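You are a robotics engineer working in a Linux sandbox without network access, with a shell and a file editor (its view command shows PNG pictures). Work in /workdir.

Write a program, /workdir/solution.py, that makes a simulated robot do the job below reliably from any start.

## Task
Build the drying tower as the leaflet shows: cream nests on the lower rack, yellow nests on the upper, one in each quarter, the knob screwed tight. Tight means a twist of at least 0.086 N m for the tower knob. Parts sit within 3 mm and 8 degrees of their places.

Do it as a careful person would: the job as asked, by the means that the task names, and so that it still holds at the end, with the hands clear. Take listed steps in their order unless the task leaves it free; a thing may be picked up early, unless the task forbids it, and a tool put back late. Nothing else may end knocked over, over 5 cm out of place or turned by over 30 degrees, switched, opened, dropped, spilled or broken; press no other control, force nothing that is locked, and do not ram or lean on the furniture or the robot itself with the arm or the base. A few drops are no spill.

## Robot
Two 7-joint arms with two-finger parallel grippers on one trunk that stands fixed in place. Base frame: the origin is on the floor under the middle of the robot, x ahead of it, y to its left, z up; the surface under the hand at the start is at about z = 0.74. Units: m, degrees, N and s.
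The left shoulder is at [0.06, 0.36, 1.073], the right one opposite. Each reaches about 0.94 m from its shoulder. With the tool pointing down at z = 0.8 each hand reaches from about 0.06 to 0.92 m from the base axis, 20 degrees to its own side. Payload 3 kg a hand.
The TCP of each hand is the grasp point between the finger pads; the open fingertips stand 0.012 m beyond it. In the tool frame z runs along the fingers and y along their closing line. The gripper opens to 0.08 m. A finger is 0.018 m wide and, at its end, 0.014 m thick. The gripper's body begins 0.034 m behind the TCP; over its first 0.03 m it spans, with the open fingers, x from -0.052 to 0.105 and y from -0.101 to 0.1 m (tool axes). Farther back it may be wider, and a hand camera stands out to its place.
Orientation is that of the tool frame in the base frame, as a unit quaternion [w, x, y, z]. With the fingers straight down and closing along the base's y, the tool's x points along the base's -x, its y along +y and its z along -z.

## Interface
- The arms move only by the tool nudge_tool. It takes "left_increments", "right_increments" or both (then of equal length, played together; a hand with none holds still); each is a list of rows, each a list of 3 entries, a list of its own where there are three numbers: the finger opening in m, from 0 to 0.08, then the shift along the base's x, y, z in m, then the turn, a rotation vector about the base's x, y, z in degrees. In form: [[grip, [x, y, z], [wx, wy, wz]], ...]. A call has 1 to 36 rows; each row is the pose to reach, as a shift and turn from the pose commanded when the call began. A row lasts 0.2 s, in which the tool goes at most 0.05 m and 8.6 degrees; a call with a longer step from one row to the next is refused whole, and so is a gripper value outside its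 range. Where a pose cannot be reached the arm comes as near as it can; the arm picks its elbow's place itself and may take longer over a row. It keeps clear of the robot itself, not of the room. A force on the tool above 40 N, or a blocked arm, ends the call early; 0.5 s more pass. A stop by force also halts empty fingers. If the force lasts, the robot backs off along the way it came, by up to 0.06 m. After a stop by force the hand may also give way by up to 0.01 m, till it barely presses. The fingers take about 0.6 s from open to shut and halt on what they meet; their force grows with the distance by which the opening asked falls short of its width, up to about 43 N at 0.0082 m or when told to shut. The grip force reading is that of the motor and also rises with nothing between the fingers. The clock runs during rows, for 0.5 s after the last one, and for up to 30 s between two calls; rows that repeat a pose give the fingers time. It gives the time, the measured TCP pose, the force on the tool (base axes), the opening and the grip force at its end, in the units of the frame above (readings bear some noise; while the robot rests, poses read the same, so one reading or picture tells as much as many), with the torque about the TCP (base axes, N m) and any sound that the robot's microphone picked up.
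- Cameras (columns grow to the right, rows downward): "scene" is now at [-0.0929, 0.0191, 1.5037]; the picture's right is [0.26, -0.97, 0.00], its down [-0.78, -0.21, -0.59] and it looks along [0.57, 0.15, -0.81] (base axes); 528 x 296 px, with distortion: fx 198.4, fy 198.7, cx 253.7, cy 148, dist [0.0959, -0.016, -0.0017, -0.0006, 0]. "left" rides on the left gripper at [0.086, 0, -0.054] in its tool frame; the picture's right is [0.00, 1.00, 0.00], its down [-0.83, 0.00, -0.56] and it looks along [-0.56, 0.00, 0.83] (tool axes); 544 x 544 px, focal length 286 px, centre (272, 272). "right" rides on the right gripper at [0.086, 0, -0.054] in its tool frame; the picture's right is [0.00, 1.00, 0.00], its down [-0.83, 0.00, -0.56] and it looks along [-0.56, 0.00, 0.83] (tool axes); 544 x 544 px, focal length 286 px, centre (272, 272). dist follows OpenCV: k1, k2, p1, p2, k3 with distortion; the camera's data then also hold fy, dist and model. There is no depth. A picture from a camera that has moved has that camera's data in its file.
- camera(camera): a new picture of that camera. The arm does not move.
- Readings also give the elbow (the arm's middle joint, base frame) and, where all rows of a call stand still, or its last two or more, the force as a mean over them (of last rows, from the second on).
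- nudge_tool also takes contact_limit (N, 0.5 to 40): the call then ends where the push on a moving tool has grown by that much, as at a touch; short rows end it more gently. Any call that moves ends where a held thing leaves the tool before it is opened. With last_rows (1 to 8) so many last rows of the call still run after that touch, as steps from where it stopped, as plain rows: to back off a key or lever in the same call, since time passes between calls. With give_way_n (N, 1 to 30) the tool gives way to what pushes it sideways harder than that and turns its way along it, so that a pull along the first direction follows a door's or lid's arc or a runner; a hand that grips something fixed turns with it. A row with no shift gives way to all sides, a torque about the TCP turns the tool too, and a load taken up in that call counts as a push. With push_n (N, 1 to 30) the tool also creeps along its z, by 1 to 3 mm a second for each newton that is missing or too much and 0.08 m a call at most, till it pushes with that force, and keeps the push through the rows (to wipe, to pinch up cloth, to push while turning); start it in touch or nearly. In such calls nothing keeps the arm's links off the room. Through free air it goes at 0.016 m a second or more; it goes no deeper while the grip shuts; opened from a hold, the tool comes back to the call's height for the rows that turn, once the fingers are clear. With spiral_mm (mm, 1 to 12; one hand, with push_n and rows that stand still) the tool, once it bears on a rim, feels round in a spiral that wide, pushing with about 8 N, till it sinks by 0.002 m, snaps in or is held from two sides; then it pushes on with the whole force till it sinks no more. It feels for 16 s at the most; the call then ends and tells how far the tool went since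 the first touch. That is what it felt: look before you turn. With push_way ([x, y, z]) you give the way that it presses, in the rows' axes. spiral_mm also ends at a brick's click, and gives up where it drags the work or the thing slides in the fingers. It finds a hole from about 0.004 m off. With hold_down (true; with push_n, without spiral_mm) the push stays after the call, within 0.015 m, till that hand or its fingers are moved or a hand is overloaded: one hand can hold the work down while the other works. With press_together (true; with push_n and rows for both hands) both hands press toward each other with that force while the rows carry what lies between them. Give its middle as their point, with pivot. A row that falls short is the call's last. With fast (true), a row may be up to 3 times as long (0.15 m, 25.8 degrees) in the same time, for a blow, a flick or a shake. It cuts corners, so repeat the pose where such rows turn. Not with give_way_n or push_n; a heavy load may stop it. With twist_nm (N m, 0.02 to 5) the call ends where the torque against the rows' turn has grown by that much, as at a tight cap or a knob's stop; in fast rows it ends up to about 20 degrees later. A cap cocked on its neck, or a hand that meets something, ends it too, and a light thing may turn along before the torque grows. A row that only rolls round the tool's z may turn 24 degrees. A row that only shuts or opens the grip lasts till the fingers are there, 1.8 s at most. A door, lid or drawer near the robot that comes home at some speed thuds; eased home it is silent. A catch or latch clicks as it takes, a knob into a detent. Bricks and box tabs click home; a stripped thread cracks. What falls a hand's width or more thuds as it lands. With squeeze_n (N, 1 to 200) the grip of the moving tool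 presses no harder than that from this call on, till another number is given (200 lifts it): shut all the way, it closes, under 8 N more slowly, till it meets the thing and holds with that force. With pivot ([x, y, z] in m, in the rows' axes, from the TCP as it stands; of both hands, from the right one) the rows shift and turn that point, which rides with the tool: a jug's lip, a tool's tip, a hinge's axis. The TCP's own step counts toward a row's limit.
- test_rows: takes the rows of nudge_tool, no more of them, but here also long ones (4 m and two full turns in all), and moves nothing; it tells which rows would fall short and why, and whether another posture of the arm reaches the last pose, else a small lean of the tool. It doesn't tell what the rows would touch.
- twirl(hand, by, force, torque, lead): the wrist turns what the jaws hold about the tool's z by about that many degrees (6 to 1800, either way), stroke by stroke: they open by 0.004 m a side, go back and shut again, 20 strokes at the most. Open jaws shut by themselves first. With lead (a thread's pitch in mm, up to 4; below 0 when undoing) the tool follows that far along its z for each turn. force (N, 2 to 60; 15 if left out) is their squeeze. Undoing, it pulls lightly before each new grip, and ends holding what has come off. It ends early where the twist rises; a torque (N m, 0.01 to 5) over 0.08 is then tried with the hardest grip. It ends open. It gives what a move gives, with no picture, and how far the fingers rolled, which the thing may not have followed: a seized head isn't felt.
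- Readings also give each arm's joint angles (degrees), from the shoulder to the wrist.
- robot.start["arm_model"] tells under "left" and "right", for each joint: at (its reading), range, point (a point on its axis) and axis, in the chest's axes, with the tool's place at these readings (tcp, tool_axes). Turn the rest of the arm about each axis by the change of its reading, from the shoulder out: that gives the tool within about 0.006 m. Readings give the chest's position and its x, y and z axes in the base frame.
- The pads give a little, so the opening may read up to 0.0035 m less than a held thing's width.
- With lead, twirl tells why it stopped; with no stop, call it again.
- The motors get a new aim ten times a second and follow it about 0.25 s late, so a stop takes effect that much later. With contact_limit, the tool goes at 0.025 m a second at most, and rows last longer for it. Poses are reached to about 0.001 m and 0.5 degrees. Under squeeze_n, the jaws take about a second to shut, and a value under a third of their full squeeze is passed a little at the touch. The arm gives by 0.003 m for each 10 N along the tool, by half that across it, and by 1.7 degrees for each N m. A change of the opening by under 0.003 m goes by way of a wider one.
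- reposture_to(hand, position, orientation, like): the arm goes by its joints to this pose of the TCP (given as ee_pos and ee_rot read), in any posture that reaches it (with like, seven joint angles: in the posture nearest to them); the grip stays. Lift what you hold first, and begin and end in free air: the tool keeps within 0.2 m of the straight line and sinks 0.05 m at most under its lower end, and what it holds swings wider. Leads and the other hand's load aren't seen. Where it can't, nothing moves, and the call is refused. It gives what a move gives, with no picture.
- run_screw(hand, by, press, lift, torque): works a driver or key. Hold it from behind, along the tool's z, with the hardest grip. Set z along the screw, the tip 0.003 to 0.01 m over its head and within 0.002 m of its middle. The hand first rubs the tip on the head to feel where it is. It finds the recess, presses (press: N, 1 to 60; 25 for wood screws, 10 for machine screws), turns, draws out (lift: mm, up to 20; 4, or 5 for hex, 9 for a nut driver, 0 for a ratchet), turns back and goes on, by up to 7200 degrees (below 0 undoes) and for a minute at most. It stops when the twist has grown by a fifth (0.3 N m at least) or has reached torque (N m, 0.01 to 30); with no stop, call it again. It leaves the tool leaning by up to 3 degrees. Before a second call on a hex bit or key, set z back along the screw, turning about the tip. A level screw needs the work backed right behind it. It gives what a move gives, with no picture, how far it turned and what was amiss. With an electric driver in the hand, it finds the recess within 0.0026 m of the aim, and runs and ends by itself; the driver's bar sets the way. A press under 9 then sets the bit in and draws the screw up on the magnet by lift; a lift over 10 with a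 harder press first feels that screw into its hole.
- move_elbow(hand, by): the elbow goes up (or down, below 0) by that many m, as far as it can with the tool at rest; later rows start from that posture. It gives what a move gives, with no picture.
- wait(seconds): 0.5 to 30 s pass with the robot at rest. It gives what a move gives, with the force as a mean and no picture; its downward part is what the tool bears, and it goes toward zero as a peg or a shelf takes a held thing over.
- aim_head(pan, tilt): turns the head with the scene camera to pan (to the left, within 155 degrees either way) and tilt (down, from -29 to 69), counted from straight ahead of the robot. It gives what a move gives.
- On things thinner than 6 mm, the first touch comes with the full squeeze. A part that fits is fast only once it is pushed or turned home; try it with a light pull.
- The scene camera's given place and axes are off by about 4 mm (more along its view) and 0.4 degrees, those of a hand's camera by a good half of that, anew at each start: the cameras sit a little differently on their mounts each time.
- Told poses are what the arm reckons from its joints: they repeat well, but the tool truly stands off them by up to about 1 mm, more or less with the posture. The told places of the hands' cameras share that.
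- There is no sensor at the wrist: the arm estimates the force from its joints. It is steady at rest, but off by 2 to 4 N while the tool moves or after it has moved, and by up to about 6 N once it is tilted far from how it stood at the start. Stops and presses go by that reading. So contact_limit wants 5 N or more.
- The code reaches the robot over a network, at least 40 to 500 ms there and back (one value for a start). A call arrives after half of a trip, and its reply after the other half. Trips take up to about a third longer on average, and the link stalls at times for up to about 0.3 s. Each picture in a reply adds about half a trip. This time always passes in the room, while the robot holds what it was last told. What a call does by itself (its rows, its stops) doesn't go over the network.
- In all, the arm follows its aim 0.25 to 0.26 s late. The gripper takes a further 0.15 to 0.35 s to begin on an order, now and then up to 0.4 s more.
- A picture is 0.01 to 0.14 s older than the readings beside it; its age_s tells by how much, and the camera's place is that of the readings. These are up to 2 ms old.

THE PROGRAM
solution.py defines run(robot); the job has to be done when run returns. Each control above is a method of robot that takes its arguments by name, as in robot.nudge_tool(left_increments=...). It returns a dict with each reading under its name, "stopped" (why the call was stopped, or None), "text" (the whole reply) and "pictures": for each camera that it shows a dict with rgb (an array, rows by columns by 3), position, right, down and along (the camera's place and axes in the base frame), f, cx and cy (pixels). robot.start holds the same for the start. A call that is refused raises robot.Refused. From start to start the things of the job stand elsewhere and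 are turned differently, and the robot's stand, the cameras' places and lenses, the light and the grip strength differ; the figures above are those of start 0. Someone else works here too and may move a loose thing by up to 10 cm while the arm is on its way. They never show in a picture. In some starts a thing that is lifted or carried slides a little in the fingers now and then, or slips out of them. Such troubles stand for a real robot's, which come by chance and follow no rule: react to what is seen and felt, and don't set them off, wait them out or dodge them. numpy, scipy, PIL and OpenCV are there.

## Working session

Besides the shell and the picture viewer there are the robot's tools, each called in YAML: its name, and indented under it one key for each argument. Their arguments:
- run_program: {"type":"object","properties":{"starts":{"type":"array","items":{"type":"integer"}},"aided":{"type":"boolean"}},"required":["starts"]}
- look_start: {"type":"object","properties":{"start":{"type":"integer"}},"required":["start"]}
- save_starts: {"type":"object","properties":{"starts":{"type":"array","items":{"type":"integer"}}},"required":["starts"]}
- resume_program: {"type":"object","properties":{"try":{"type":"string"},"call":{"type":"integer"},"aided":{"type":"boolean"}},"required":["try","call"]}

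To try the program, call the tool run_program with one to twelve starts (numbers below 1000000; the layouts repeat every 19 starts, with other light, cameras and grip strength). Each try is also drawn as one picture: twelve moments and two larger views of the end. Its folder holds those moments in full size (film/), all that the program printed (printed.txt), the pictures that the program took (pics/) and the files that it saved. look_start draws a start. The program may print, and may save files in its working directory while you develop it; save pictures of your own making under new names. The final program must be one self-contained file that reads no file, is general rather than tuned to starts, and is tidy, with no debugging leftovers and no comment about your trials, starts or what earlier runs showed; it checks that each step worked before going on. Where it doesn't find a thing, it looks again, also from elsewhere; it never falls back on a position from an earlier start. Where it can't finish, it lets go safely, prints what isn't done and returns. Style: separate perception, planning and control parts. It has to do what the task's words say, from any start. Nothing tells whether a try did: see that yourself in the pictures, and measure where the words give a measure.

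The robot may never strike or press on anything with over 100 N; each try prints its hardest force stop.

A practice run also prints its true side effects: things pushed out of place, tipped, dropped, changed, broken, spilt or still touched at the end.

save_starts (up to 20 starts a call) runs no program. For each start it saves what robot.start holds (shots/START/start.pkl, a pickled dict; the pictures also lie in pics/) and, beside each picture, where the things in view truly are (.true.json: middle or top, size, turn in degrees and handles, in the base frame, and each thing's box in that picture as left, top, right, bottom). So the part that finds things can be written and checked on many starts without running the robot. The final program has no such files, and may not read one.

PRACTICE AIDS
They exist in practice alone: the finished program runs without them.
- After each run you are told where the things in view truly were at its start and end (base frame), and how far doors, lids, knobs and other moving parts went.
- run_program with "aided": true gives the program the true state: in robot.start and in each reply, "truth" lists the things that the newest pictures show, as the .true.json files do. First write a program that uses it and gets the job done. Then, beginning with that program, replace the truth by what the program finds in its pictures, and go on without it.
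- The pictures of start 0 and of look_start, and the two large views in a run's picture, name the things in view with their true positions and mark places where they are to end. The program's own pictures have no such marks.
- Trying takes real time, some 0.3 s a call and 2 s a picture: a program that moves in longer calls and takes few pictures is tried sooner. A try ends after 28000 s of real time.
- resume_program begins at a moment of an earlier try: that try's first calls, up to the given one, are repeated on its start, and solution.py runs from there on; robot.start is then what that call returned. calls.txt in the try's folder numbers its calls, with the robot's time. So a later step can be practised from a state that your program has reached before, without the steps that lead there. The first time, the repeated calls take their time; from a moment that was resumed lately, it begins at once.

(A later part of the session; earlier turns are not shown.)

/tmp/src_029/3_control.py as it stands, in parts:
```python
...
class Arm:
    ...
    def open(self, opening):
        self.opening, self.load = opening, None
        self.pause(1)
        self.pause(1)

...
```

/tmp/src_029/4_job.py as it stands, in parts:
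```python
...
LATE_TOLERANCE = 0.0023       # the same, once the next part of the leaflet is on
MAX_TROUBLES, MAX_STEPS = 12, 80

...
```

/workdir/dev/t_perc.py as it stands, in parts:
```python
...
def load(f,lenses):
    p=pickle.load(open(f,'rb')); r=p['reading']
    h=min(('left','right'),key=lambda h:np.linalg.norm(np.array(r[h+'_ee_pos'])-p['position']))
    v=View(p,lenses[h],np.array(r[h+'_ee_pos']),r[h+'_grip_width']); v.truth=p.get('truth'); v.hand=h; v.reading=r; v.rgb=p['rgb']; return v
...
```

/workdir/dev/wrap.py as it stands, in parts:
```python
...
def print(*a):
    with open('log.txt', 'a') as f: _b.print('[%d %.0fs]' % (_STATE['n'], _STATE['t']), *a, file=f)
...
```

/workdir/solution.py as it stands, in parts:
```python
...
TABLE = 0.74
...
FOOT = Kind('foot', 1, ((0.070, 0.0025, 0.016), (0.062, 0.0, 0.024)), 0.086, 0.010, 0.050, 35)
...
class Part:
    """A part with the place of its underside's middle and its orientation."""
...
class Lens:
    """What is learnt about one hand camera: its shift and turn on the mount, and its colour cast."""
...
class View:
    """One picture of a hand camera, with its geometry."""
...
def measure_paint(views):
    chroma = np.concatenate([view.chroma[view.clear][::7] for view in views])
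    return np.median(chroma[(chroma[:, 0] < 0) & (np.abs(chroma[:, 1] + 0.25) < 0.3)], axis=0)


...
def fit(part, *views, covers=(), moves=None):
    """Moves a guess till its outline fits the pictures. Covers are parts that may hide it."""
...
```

```bash
cd /workdir && python3 - <<'EOF'
import json,glob,os
fs=sorted(glob.glob('runs/029_start101/pics/*.json'),key=lambda f:int(os.path.basename(f).split('_')[0]))
out=[]
for f in fs:
    j=json.load(open(f)); p=j['position']; n=os.path.basename(f)[:-5]
    out.append('^' if p[2]>1.1 else f"{n[:-3] if 'left' in n else n[:-4]}({p[0]:.2f},{p[1]:.2f},{p[2]:.3f})")
print(' '.join(out)[:4200])
EOF
```

```text
000_l(0.52,0.28,1.043) ^ 000_r(0.55,-0.30,1.065) ^ ^ ^ ^ 016_r(0.60,-0.12,0.965) 018_r(0.55,-0.22,0.965) 021_r(0.65,-0.28,0.964) 026_r(0.71,-0.19,0.965) 033_l(0.59,0.47,0.964) 036_l(0.49,0.52,0.965) 038_l(0.54,0.63,0.965) 041_l(0.65,0.59,0.964) 050_r(0.73,-0.14,0.842) 053_r(0.73,-0.14,0.793) 059_r(0.67,-0.35,0.843) 065_r(0.67,-0.35,0.844) 075_l(0.83,-0.02,0.904) 078_l(0.83,-0.03,0.854) 084_l(0.76,0.17,0.904) 090_l(0.76,0.17,0.905) 095_l(0.62,0.04,0.935) 097_l(0.66,0.31,0.865) 101_l(0.66,0.31,0.815) ^ ^ ^ ^ 125_l(0.62,0.04,0.935) 127_l(0.46,0.36,0.865) 131_l(0.46,0.36,0.814) 136_l(0.62,0.04,0.946) 141_l(0.62,0.04,0.877) 145_l(0.62,0.04,0.946) 151_r(0.45,0.10,0.860) 154_r(0.45,0.10,0.809) 160_r(0.66,-0.00,0.883) 169_r(0.63,-0.05,0.894) 175_l(0.50,-0.03,0.859) 178_l(0.50,-0.03,0.811) 183_l(0.70,0.00,0.885) 191_l(0.73,-0.05,0.894) 193_l(0.65,0.03,0.893) 198_r(0.43,-0.23,0.860) 201_r(0.43,-0.23,0.810) ^ ^ ^ ^ 226_l(0.65,0.02,0.894) 228_l(0.73,-0.05,0.893) 232_l(0.71,0.02,0.894) 234_l(0.63,-0.05,0.893) 240_r(0.61,-0.25,0.859) 243_r(0.61,-0.25,0.809) ^ ^ ^ ^ 267_l(0.63,-0.05,0.894) 269_l(0.71,0.02,0.894) 271_l(0.65,0.02,0.893)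 274_l(0.73,-0.05,0.894) 280_r(0.63,-0.22,0.861) 283_r(0.63,-0.22,0.810) ^ ^ ^ ^ 305_l(0.63,-0.05,0.893) 307_l(0.71,0.02,0.894) 309_l(0.65,0.02,0.893) 313_l(0.73,-0.05,0.894) 318_r(0.56,-0.37,0.860) 321_r(0.56,-0.37,0.810) 326_r(0.66,-0.05,0.883) 333_r(0.71,-0.07,0.893) 335_r(0.63,0.01,0.893) 338_r(0.54,-0.15,0.860) 341_r(0.54,-0.16,0.809) 347_r(0.70,-0.05,0.883) 353_r(0.45,-0.20,0.869) 359_r(0.45,-0.20,0.870) ^ ^ ^ ^ 371_r(0.63,-0.06,0.893) 374_r(0.71,0.02,0.894) 376_r(0.63,0.01,0.893) 378_r(0.71,-0.07,0.894) 383_l(0.65,0.02,0.894) 385_l(0.73,-0.05,0.894) 391_r(0.44,-0.20,0.859) 394_r(0.44,-0.20,0.810) ^ ^ ^ ^ 419_l(0.65,0.02,0.894) 421_l(0.73,-0.05,0.894) 427_r(0.63,-0.05,0.893) 430_r(0.71,0.02,0.895) 433_r(0.63,0.00,0.894) 435_r(0.71,-0.07,0.893) 437_r(0.46,-0.14,0.861) 440_r(0.46,-0.14,0.810) 446_r(0.70,-0.05,0.884) 454_r(0.65,-0.07,0.893) 457_r(0.73,0.01,0.894) 461_r(0.59,-0.23,0.879) 464_r(0.59,-0.23,0.828) ^ ^ ^ ^ 484_r(0.55,-0.20,0.866) 486_r(0.52,-0.08,0.867) 488_r(0.63,0.01,0.893) 490_r(0.71,-0.07,0.893) 492_r(0.65,-0.07,0.894) 494_r(0.73,0.01,0.893) 501_l(0.65,0.02,0.893) 503_l(0.73,-0.05,0.894) 509_r(0.63,-0.05,0.893) 511_r(0.71,0.02,0.893) 517_l(0.51,-0.05,0.843) ^ ^ ^ ^ 538_r(0.55,-0.20,0.866) 540_r(0.52,-0.08,0.867) 543_r(0.65,-0.07,0.893) 545_r(0.73,0.01,0.893) 550_r(0.71,-0.07,0.893) 552_r(0.63,0.01,0.894) 557_l(0.65,0.02,0.894) 559_l(0.73,-0.05,0.894) 566_r(0.63,-0.05,0.893) 568_r(0.71,0.02,0.894) 573_r(0.68,-0.18,0.836) ^ ^ ^ ^ 591_r(0.55,-0.20,0.866) 593_r(0.52,-0.08,0.867) 598_r(0.65,-0.07,0.893) 600_r(0.73,0.01,0.894) 604_r(0.63,-0.05,0.893) 606_r(0.71,0.02,0.894) 612_l(0.65,0.02,0.893) 614_l(0.73,-0.05,0.894) 620_r(0.63,0.01,0.894) 623_r(0.71,-0.07,0.894) 627_r(0.50,-0.07,0.835) 635_r(0.57,-0.20,0.921) 641_r(0.56,-0.20,0.922) ^ ^ ^ ^ 658_r(0.53,-0.28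,0.874) 660_r(0.65,-0.25,0.874) 666_l(0.65,0.03,0.893) 668_l(0.73,-0.05,0.893) 674_r(0.65,-0.07,0.894) 676_r(0.73,0.01,0.893) 680_r(0.71,-0.07,0.894) 682_r(0.63,0.01,0.893) 684_r(0.63,-0.06,0.893) 687_r(0.71,0.02,0.894) 691_r(0.54,-0.28,0.877) 694_r(0.54,-0.28,0.828) 699_r(0.65,-0.10,0.958) 708_r(0.65,-0.10,0.945) 713_l(0.62,0.04,0.936) 717_l(0.78,0.35,0.865) 720_l(0.78,0.35,0.815) 725_l(0.62,0.04,0.946) 733_l(0.62,0.04,0.898) 737_l(0.62,0.04,0.945) 742_r(0.64,-0.32,0.860) 745_r(0.64,-0.32,0.811) 750_r(0.66,-0.05,0.938) 759_r(0.71,-0.07,0.947) 761_r(0.63,0.01,0.947) 767_l(0.78,0.08,0.947) 775_l(0.70,0.00,0.942) 782_l(0.65,0.03,0.947) 784_l(0.73,-0.05,0.948) 789_r(0.75,-0.30,0.859) 792_r(0.75,-0.30,0.811) 797_r(0.66,-0.05,0.938) 806_r(0.63,0.00,0.948) 810_r(0.71,-0.07,0.947) 816_l(0.66,-0.05,0.947) 823_l(0.66,-0.05,0.942) 830_l(0.63,0.01,0.948) 834_r(0.37,-0.19,0.861) 837_r(0.37,-0.19,0.810) 842_r(0.66,-0.00,0.937) 849_r(0.63,-0.05,0.946) 851_r(0.71,0.03,0.947) 856_l(0.82,0.18,0.860) 859_l(0.82,0.18,0.809) 865_l(0.70,-0.05,0.937) 872_l(0.73,0.01,0.947) 874_l(0.70,-0.04,0.947) 881_l(0.70,-0.04,0.943) 888_l(0.73,0.01,0.947) 892_l(0.41,0.11,0.870) 895_l(0.41,0.11,0.821) 900_l(0.66,0.06,0.952) 914_l(0.61,0.03,0.969)
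```

```bash
cd /workdir && python3 - <<'EOF'
from PIL import Image, ImageDraw
import glob
ids=[101,201,243,283,326,347,394,464,484,517,573,627]
W=Image.new('RGB',(4*400,3*400))
for k,i in enumerate(ids):
    f=glob.glob(f'runs/029_start101/pics/{i:03d}_*.png')[0]; im=Image.open(f).convert('RGB').resize((400,400)); ImageDraw.Draw(im).text((5,5),f[-13:],fill=(255,255,0)); W.paste(im,(k%4*400,k//4*400))
W.save('/tmp/s101.png')
EOF
python3 - <<'EOF'
L=[l.split() for l in open('/workdir/runs/029_start101/calls.txt')]
for a,b in ((186,200),(224,238),(262,274)):
    print(' | '.join(f"{l[0]} {l[1]} {l[3][:3]}" for l in L[a-1:b]))
EOF
```

```text
186 427.7 cam | 187 438.6 nud | 188 443.9 nud | 189 446.3 nud | 190 446.6 cam | 191 451.0 nud | 192 451.3 cam | 193 456.4 nud | 194 459.6 rep | 195 462.6 nud | 196 462.9 cam | 197 467.3 nud | 198 467.6 cam | 199 472.6 nud | 200 475.4 nud
224 528.1 nud | 225 528.4 cam | 226 538.9 nud | 227 543.5 nud | 228 543.8 cam | 229 548.2 nud | 230 548.5 cam | 231 551.2 nud | 232 551.5 cam | 233 555.9 nud | 234 556.2 cam | 235 560.6 nud | 236 564.6 rep | 237 567.4 nud | 238 572.9 nud
262 630.2 nud | 263 630.5 cam | 264 634.3 nud | 265 634.6 cam | 266 637.3 nud | 267 637.6 cam | 268 642.0 nud | 269 644.7 rep | 270 648.7 nud | 271 649.0 cam | 272 654.3 nud | 273 657.9 nud | 274 662.8 nud
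```

View /tmp/s101.png

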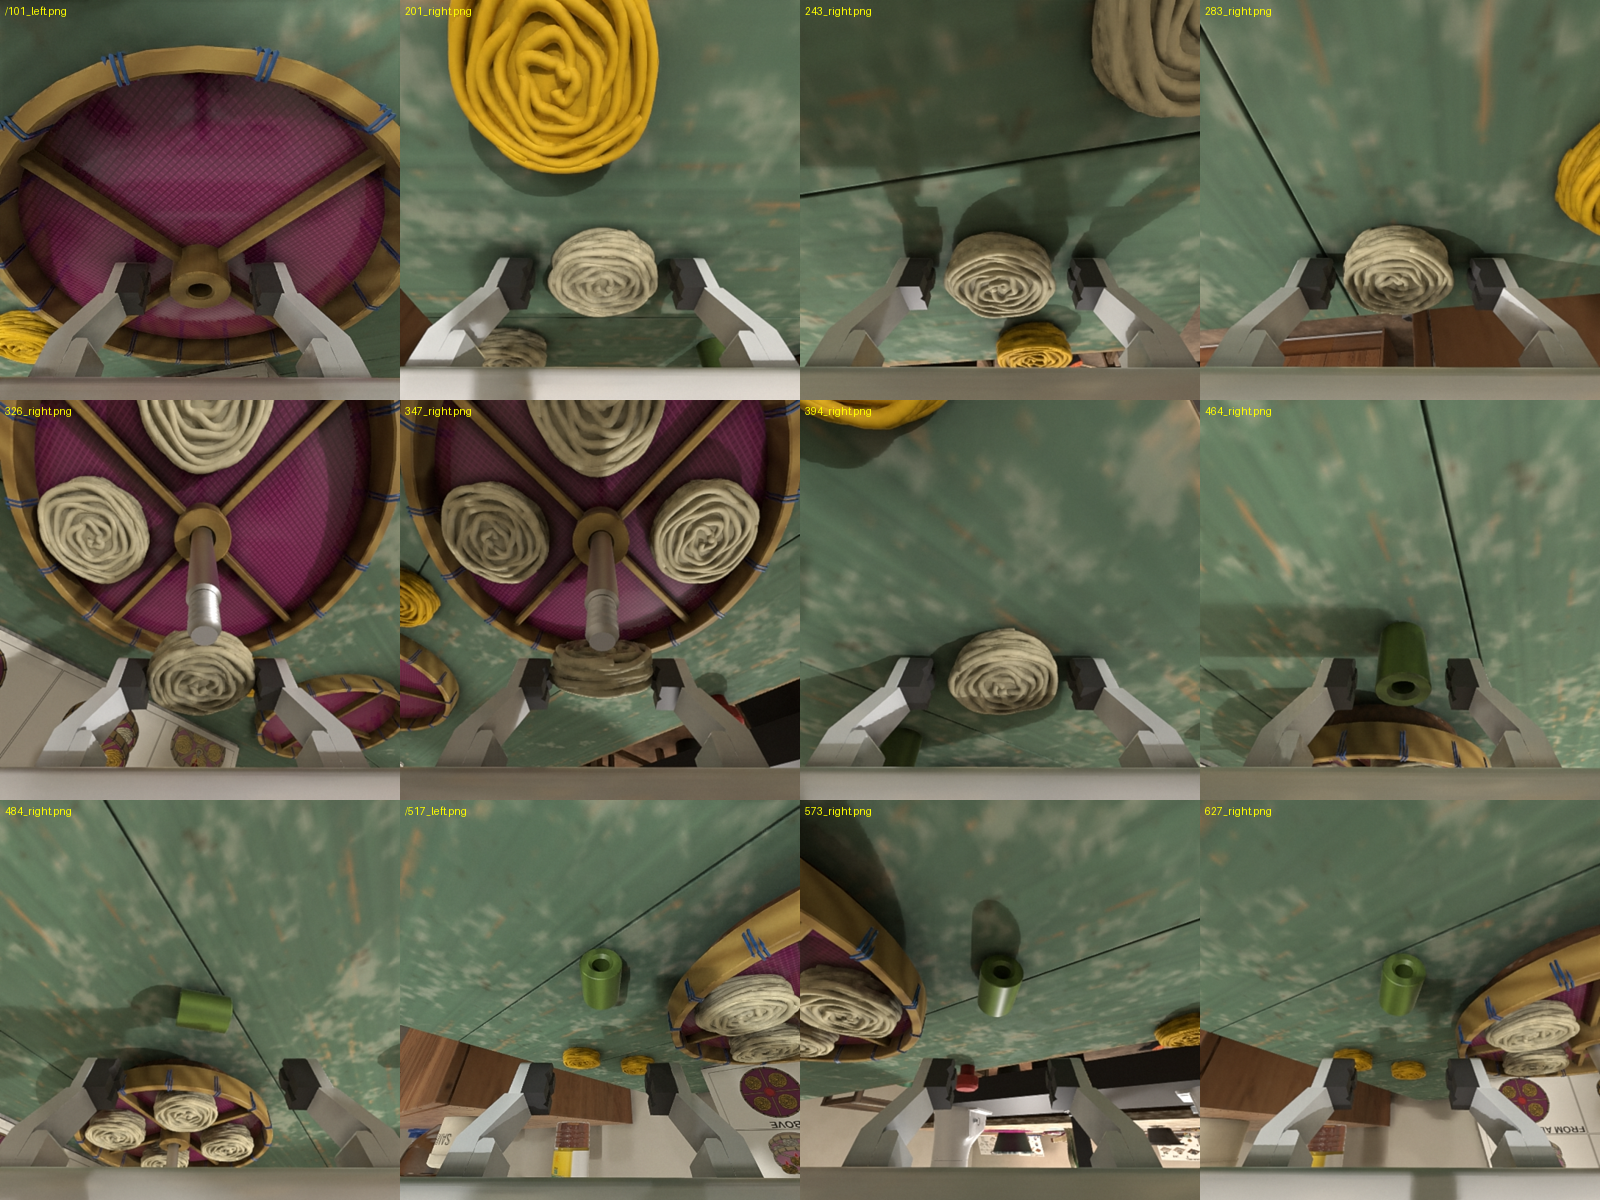

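```bash
cd /workdir && python3 - <<'EOF'
import json,glob,os
import numpy as np
from PIL import Image, ImageDraw
fs=sorted(glob.glob('runs/029_start100/pics/*.json'),key=lambda f:int(os.path.basename(f).split('_')[0]))
for f in fs[13:40]:
    j=json.load(open(f)); p=j['position']; n=os.path.basename(f)[:-5]
    z=-0.56*np.array(j['down'])+0.83*np.array(j['along'])
    print(n,np.round(p,3),'lean %.0f'%np.degrees(np.arccos(min(1,-z[2]/np.linalg.norm(z)))))
EOF
```

```text
040_left [0.572 0.631 0.965] lean 0
045_left [0.678 0.585 0.965] lean 0
052_right [ 0.717 -0.017  0.86 ] lean 0
056_right [ 0.718 -0.018  0.81 ] lean 0
062_right [ 0.467 -0.259  0.86 ] lean 0
068_right [ 0.467 -0.258  0.862] lean 1
070_right [0.572 0.035 0.878] lean 0
074_right [0.573 0.035 0.828] lean 0
080_right [0.509 0.062 0.878] lean 0
087_right [0.51  0.062 0.878] lean 1
093_left [0.756 0.176 0.912] lean 13
099_left [0.294 0.3   1.135] lean 0
101_left [0.574 0.299 1.134] lean 0
107_right [ 0.294 -0.14   1.134] lean 0
109_right [ 0.574 -0.139  1.134] lean 0
114_left [0.733 0.211 0.929] lean 1
117_left [0.734 0.211 0.881] lean 0
129_left [0.617 0.114 0.929] lean 0
131_left [0.599 0.101 0.936] lean 0
133_left [0.46  0.326 0.865] lean 0
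137_left [0.461 0.33  0.815] lean 0
142_left [0.598 0.101 0.945] lean 0
148_left [0.599 0.1   0.876] lean 0
152_left [0.599 0.1   0.945] lean 0
158_right [ 0.488 -0.153  0.86 ] lean 0
161_right [ 0.486 -0.15   0.81 ] lean 0
167_right [0.683 0.018 0.885] lean 0
```

```bash
cd /workdir && python3 - <<'EOF'
from PIL import Image, ImageDraw
import glob
ids=[93,101,114,117]
W=Image.new('RGB',(4*400,400))
for k,i in enumerate(ids):
    f=glob.glob(f'runs/029_start100/pics/{i:03d}_*.png')[0]; im=Image.open(f).convert('RGB').resize((400,400)); ImageDraw.Draw(im).text((5,5),f[-13:],fill=(255,255,0)); W.paste(im,(k%4*400,k//4*400))
W.save('/tmp/s100.png')
EOF
cat > /tmp/t93.py <<'EOF'
import json,sys; sys.path.insert(0,'/workdir')
from solution import *
from PIL import Image
def view(n,op):
    j=json.load(open(f'/workdir/runs/029_start100/pics/{n}.json')); j['rgb']=np.array(Image.open(f'/workdir/runs/029_start100/pics/{n}.png').convert('RGB'))
    return View(j,L,np.array(j['position']),op)
L=Lens(); L.paint=measure_paint([view('099_left',.08),view('101_left',.08)])
for n in ('093_left','101_left','114_left'):
    s=fit(Part(FOOT,np.array([.789,.085,TABLE])),view(n,.05)); print(n,s.part.pos.round(4),s.match,s.seen)
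EOF
python3 /tmp/t93.py
```

```text
093_left [0.7757 0.1374 0.74  ] 0.9557371735572815 0.599688742867024
101_left [0.7752 0.1356 0.74  ] 0.9777378439903259 1.0
114_left [0.7756 0.1366 0.74  ] 0.9819970726966858 1.0
```

View /tmp/s100.png

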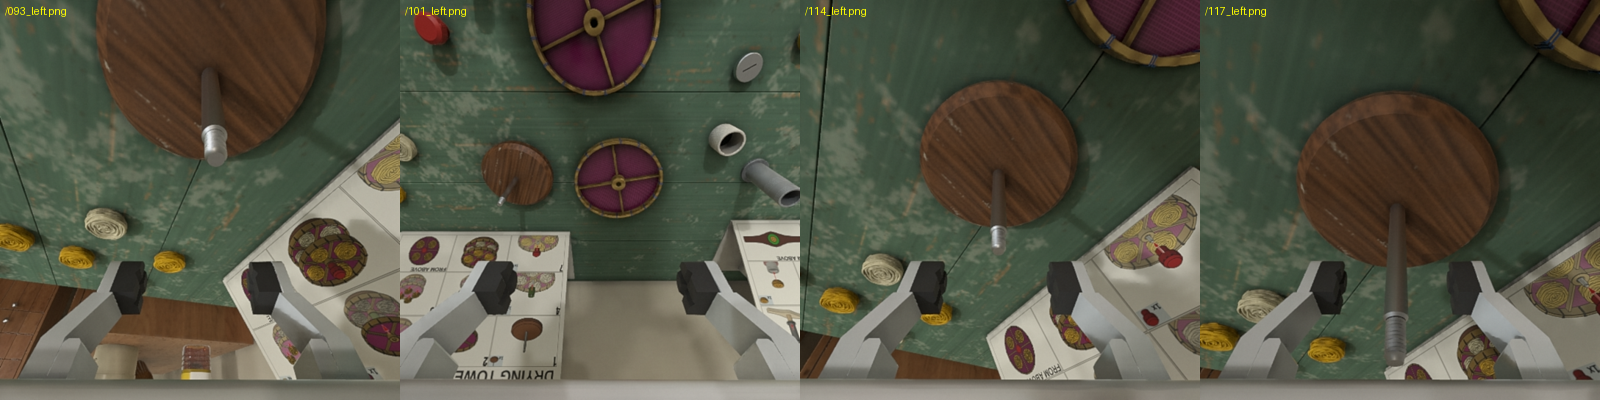

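```bash
cd /workdir && sed -i 's/^MAX_TROUBLES, MAX_STEPS = 12, 80/MAX_TROUBLES, MAX_STEPS = 24, 120/' src/4_job.py && dev/mk.sh && grep -n "^MAX_TROUBLES" solution.py && rm -rf /tmp/src_030 && cp -r src /tmp/src_030
```

```text
1873 solution.py
1391:MAX_TROUBLES, MAX_STEPS = 24, 120
```

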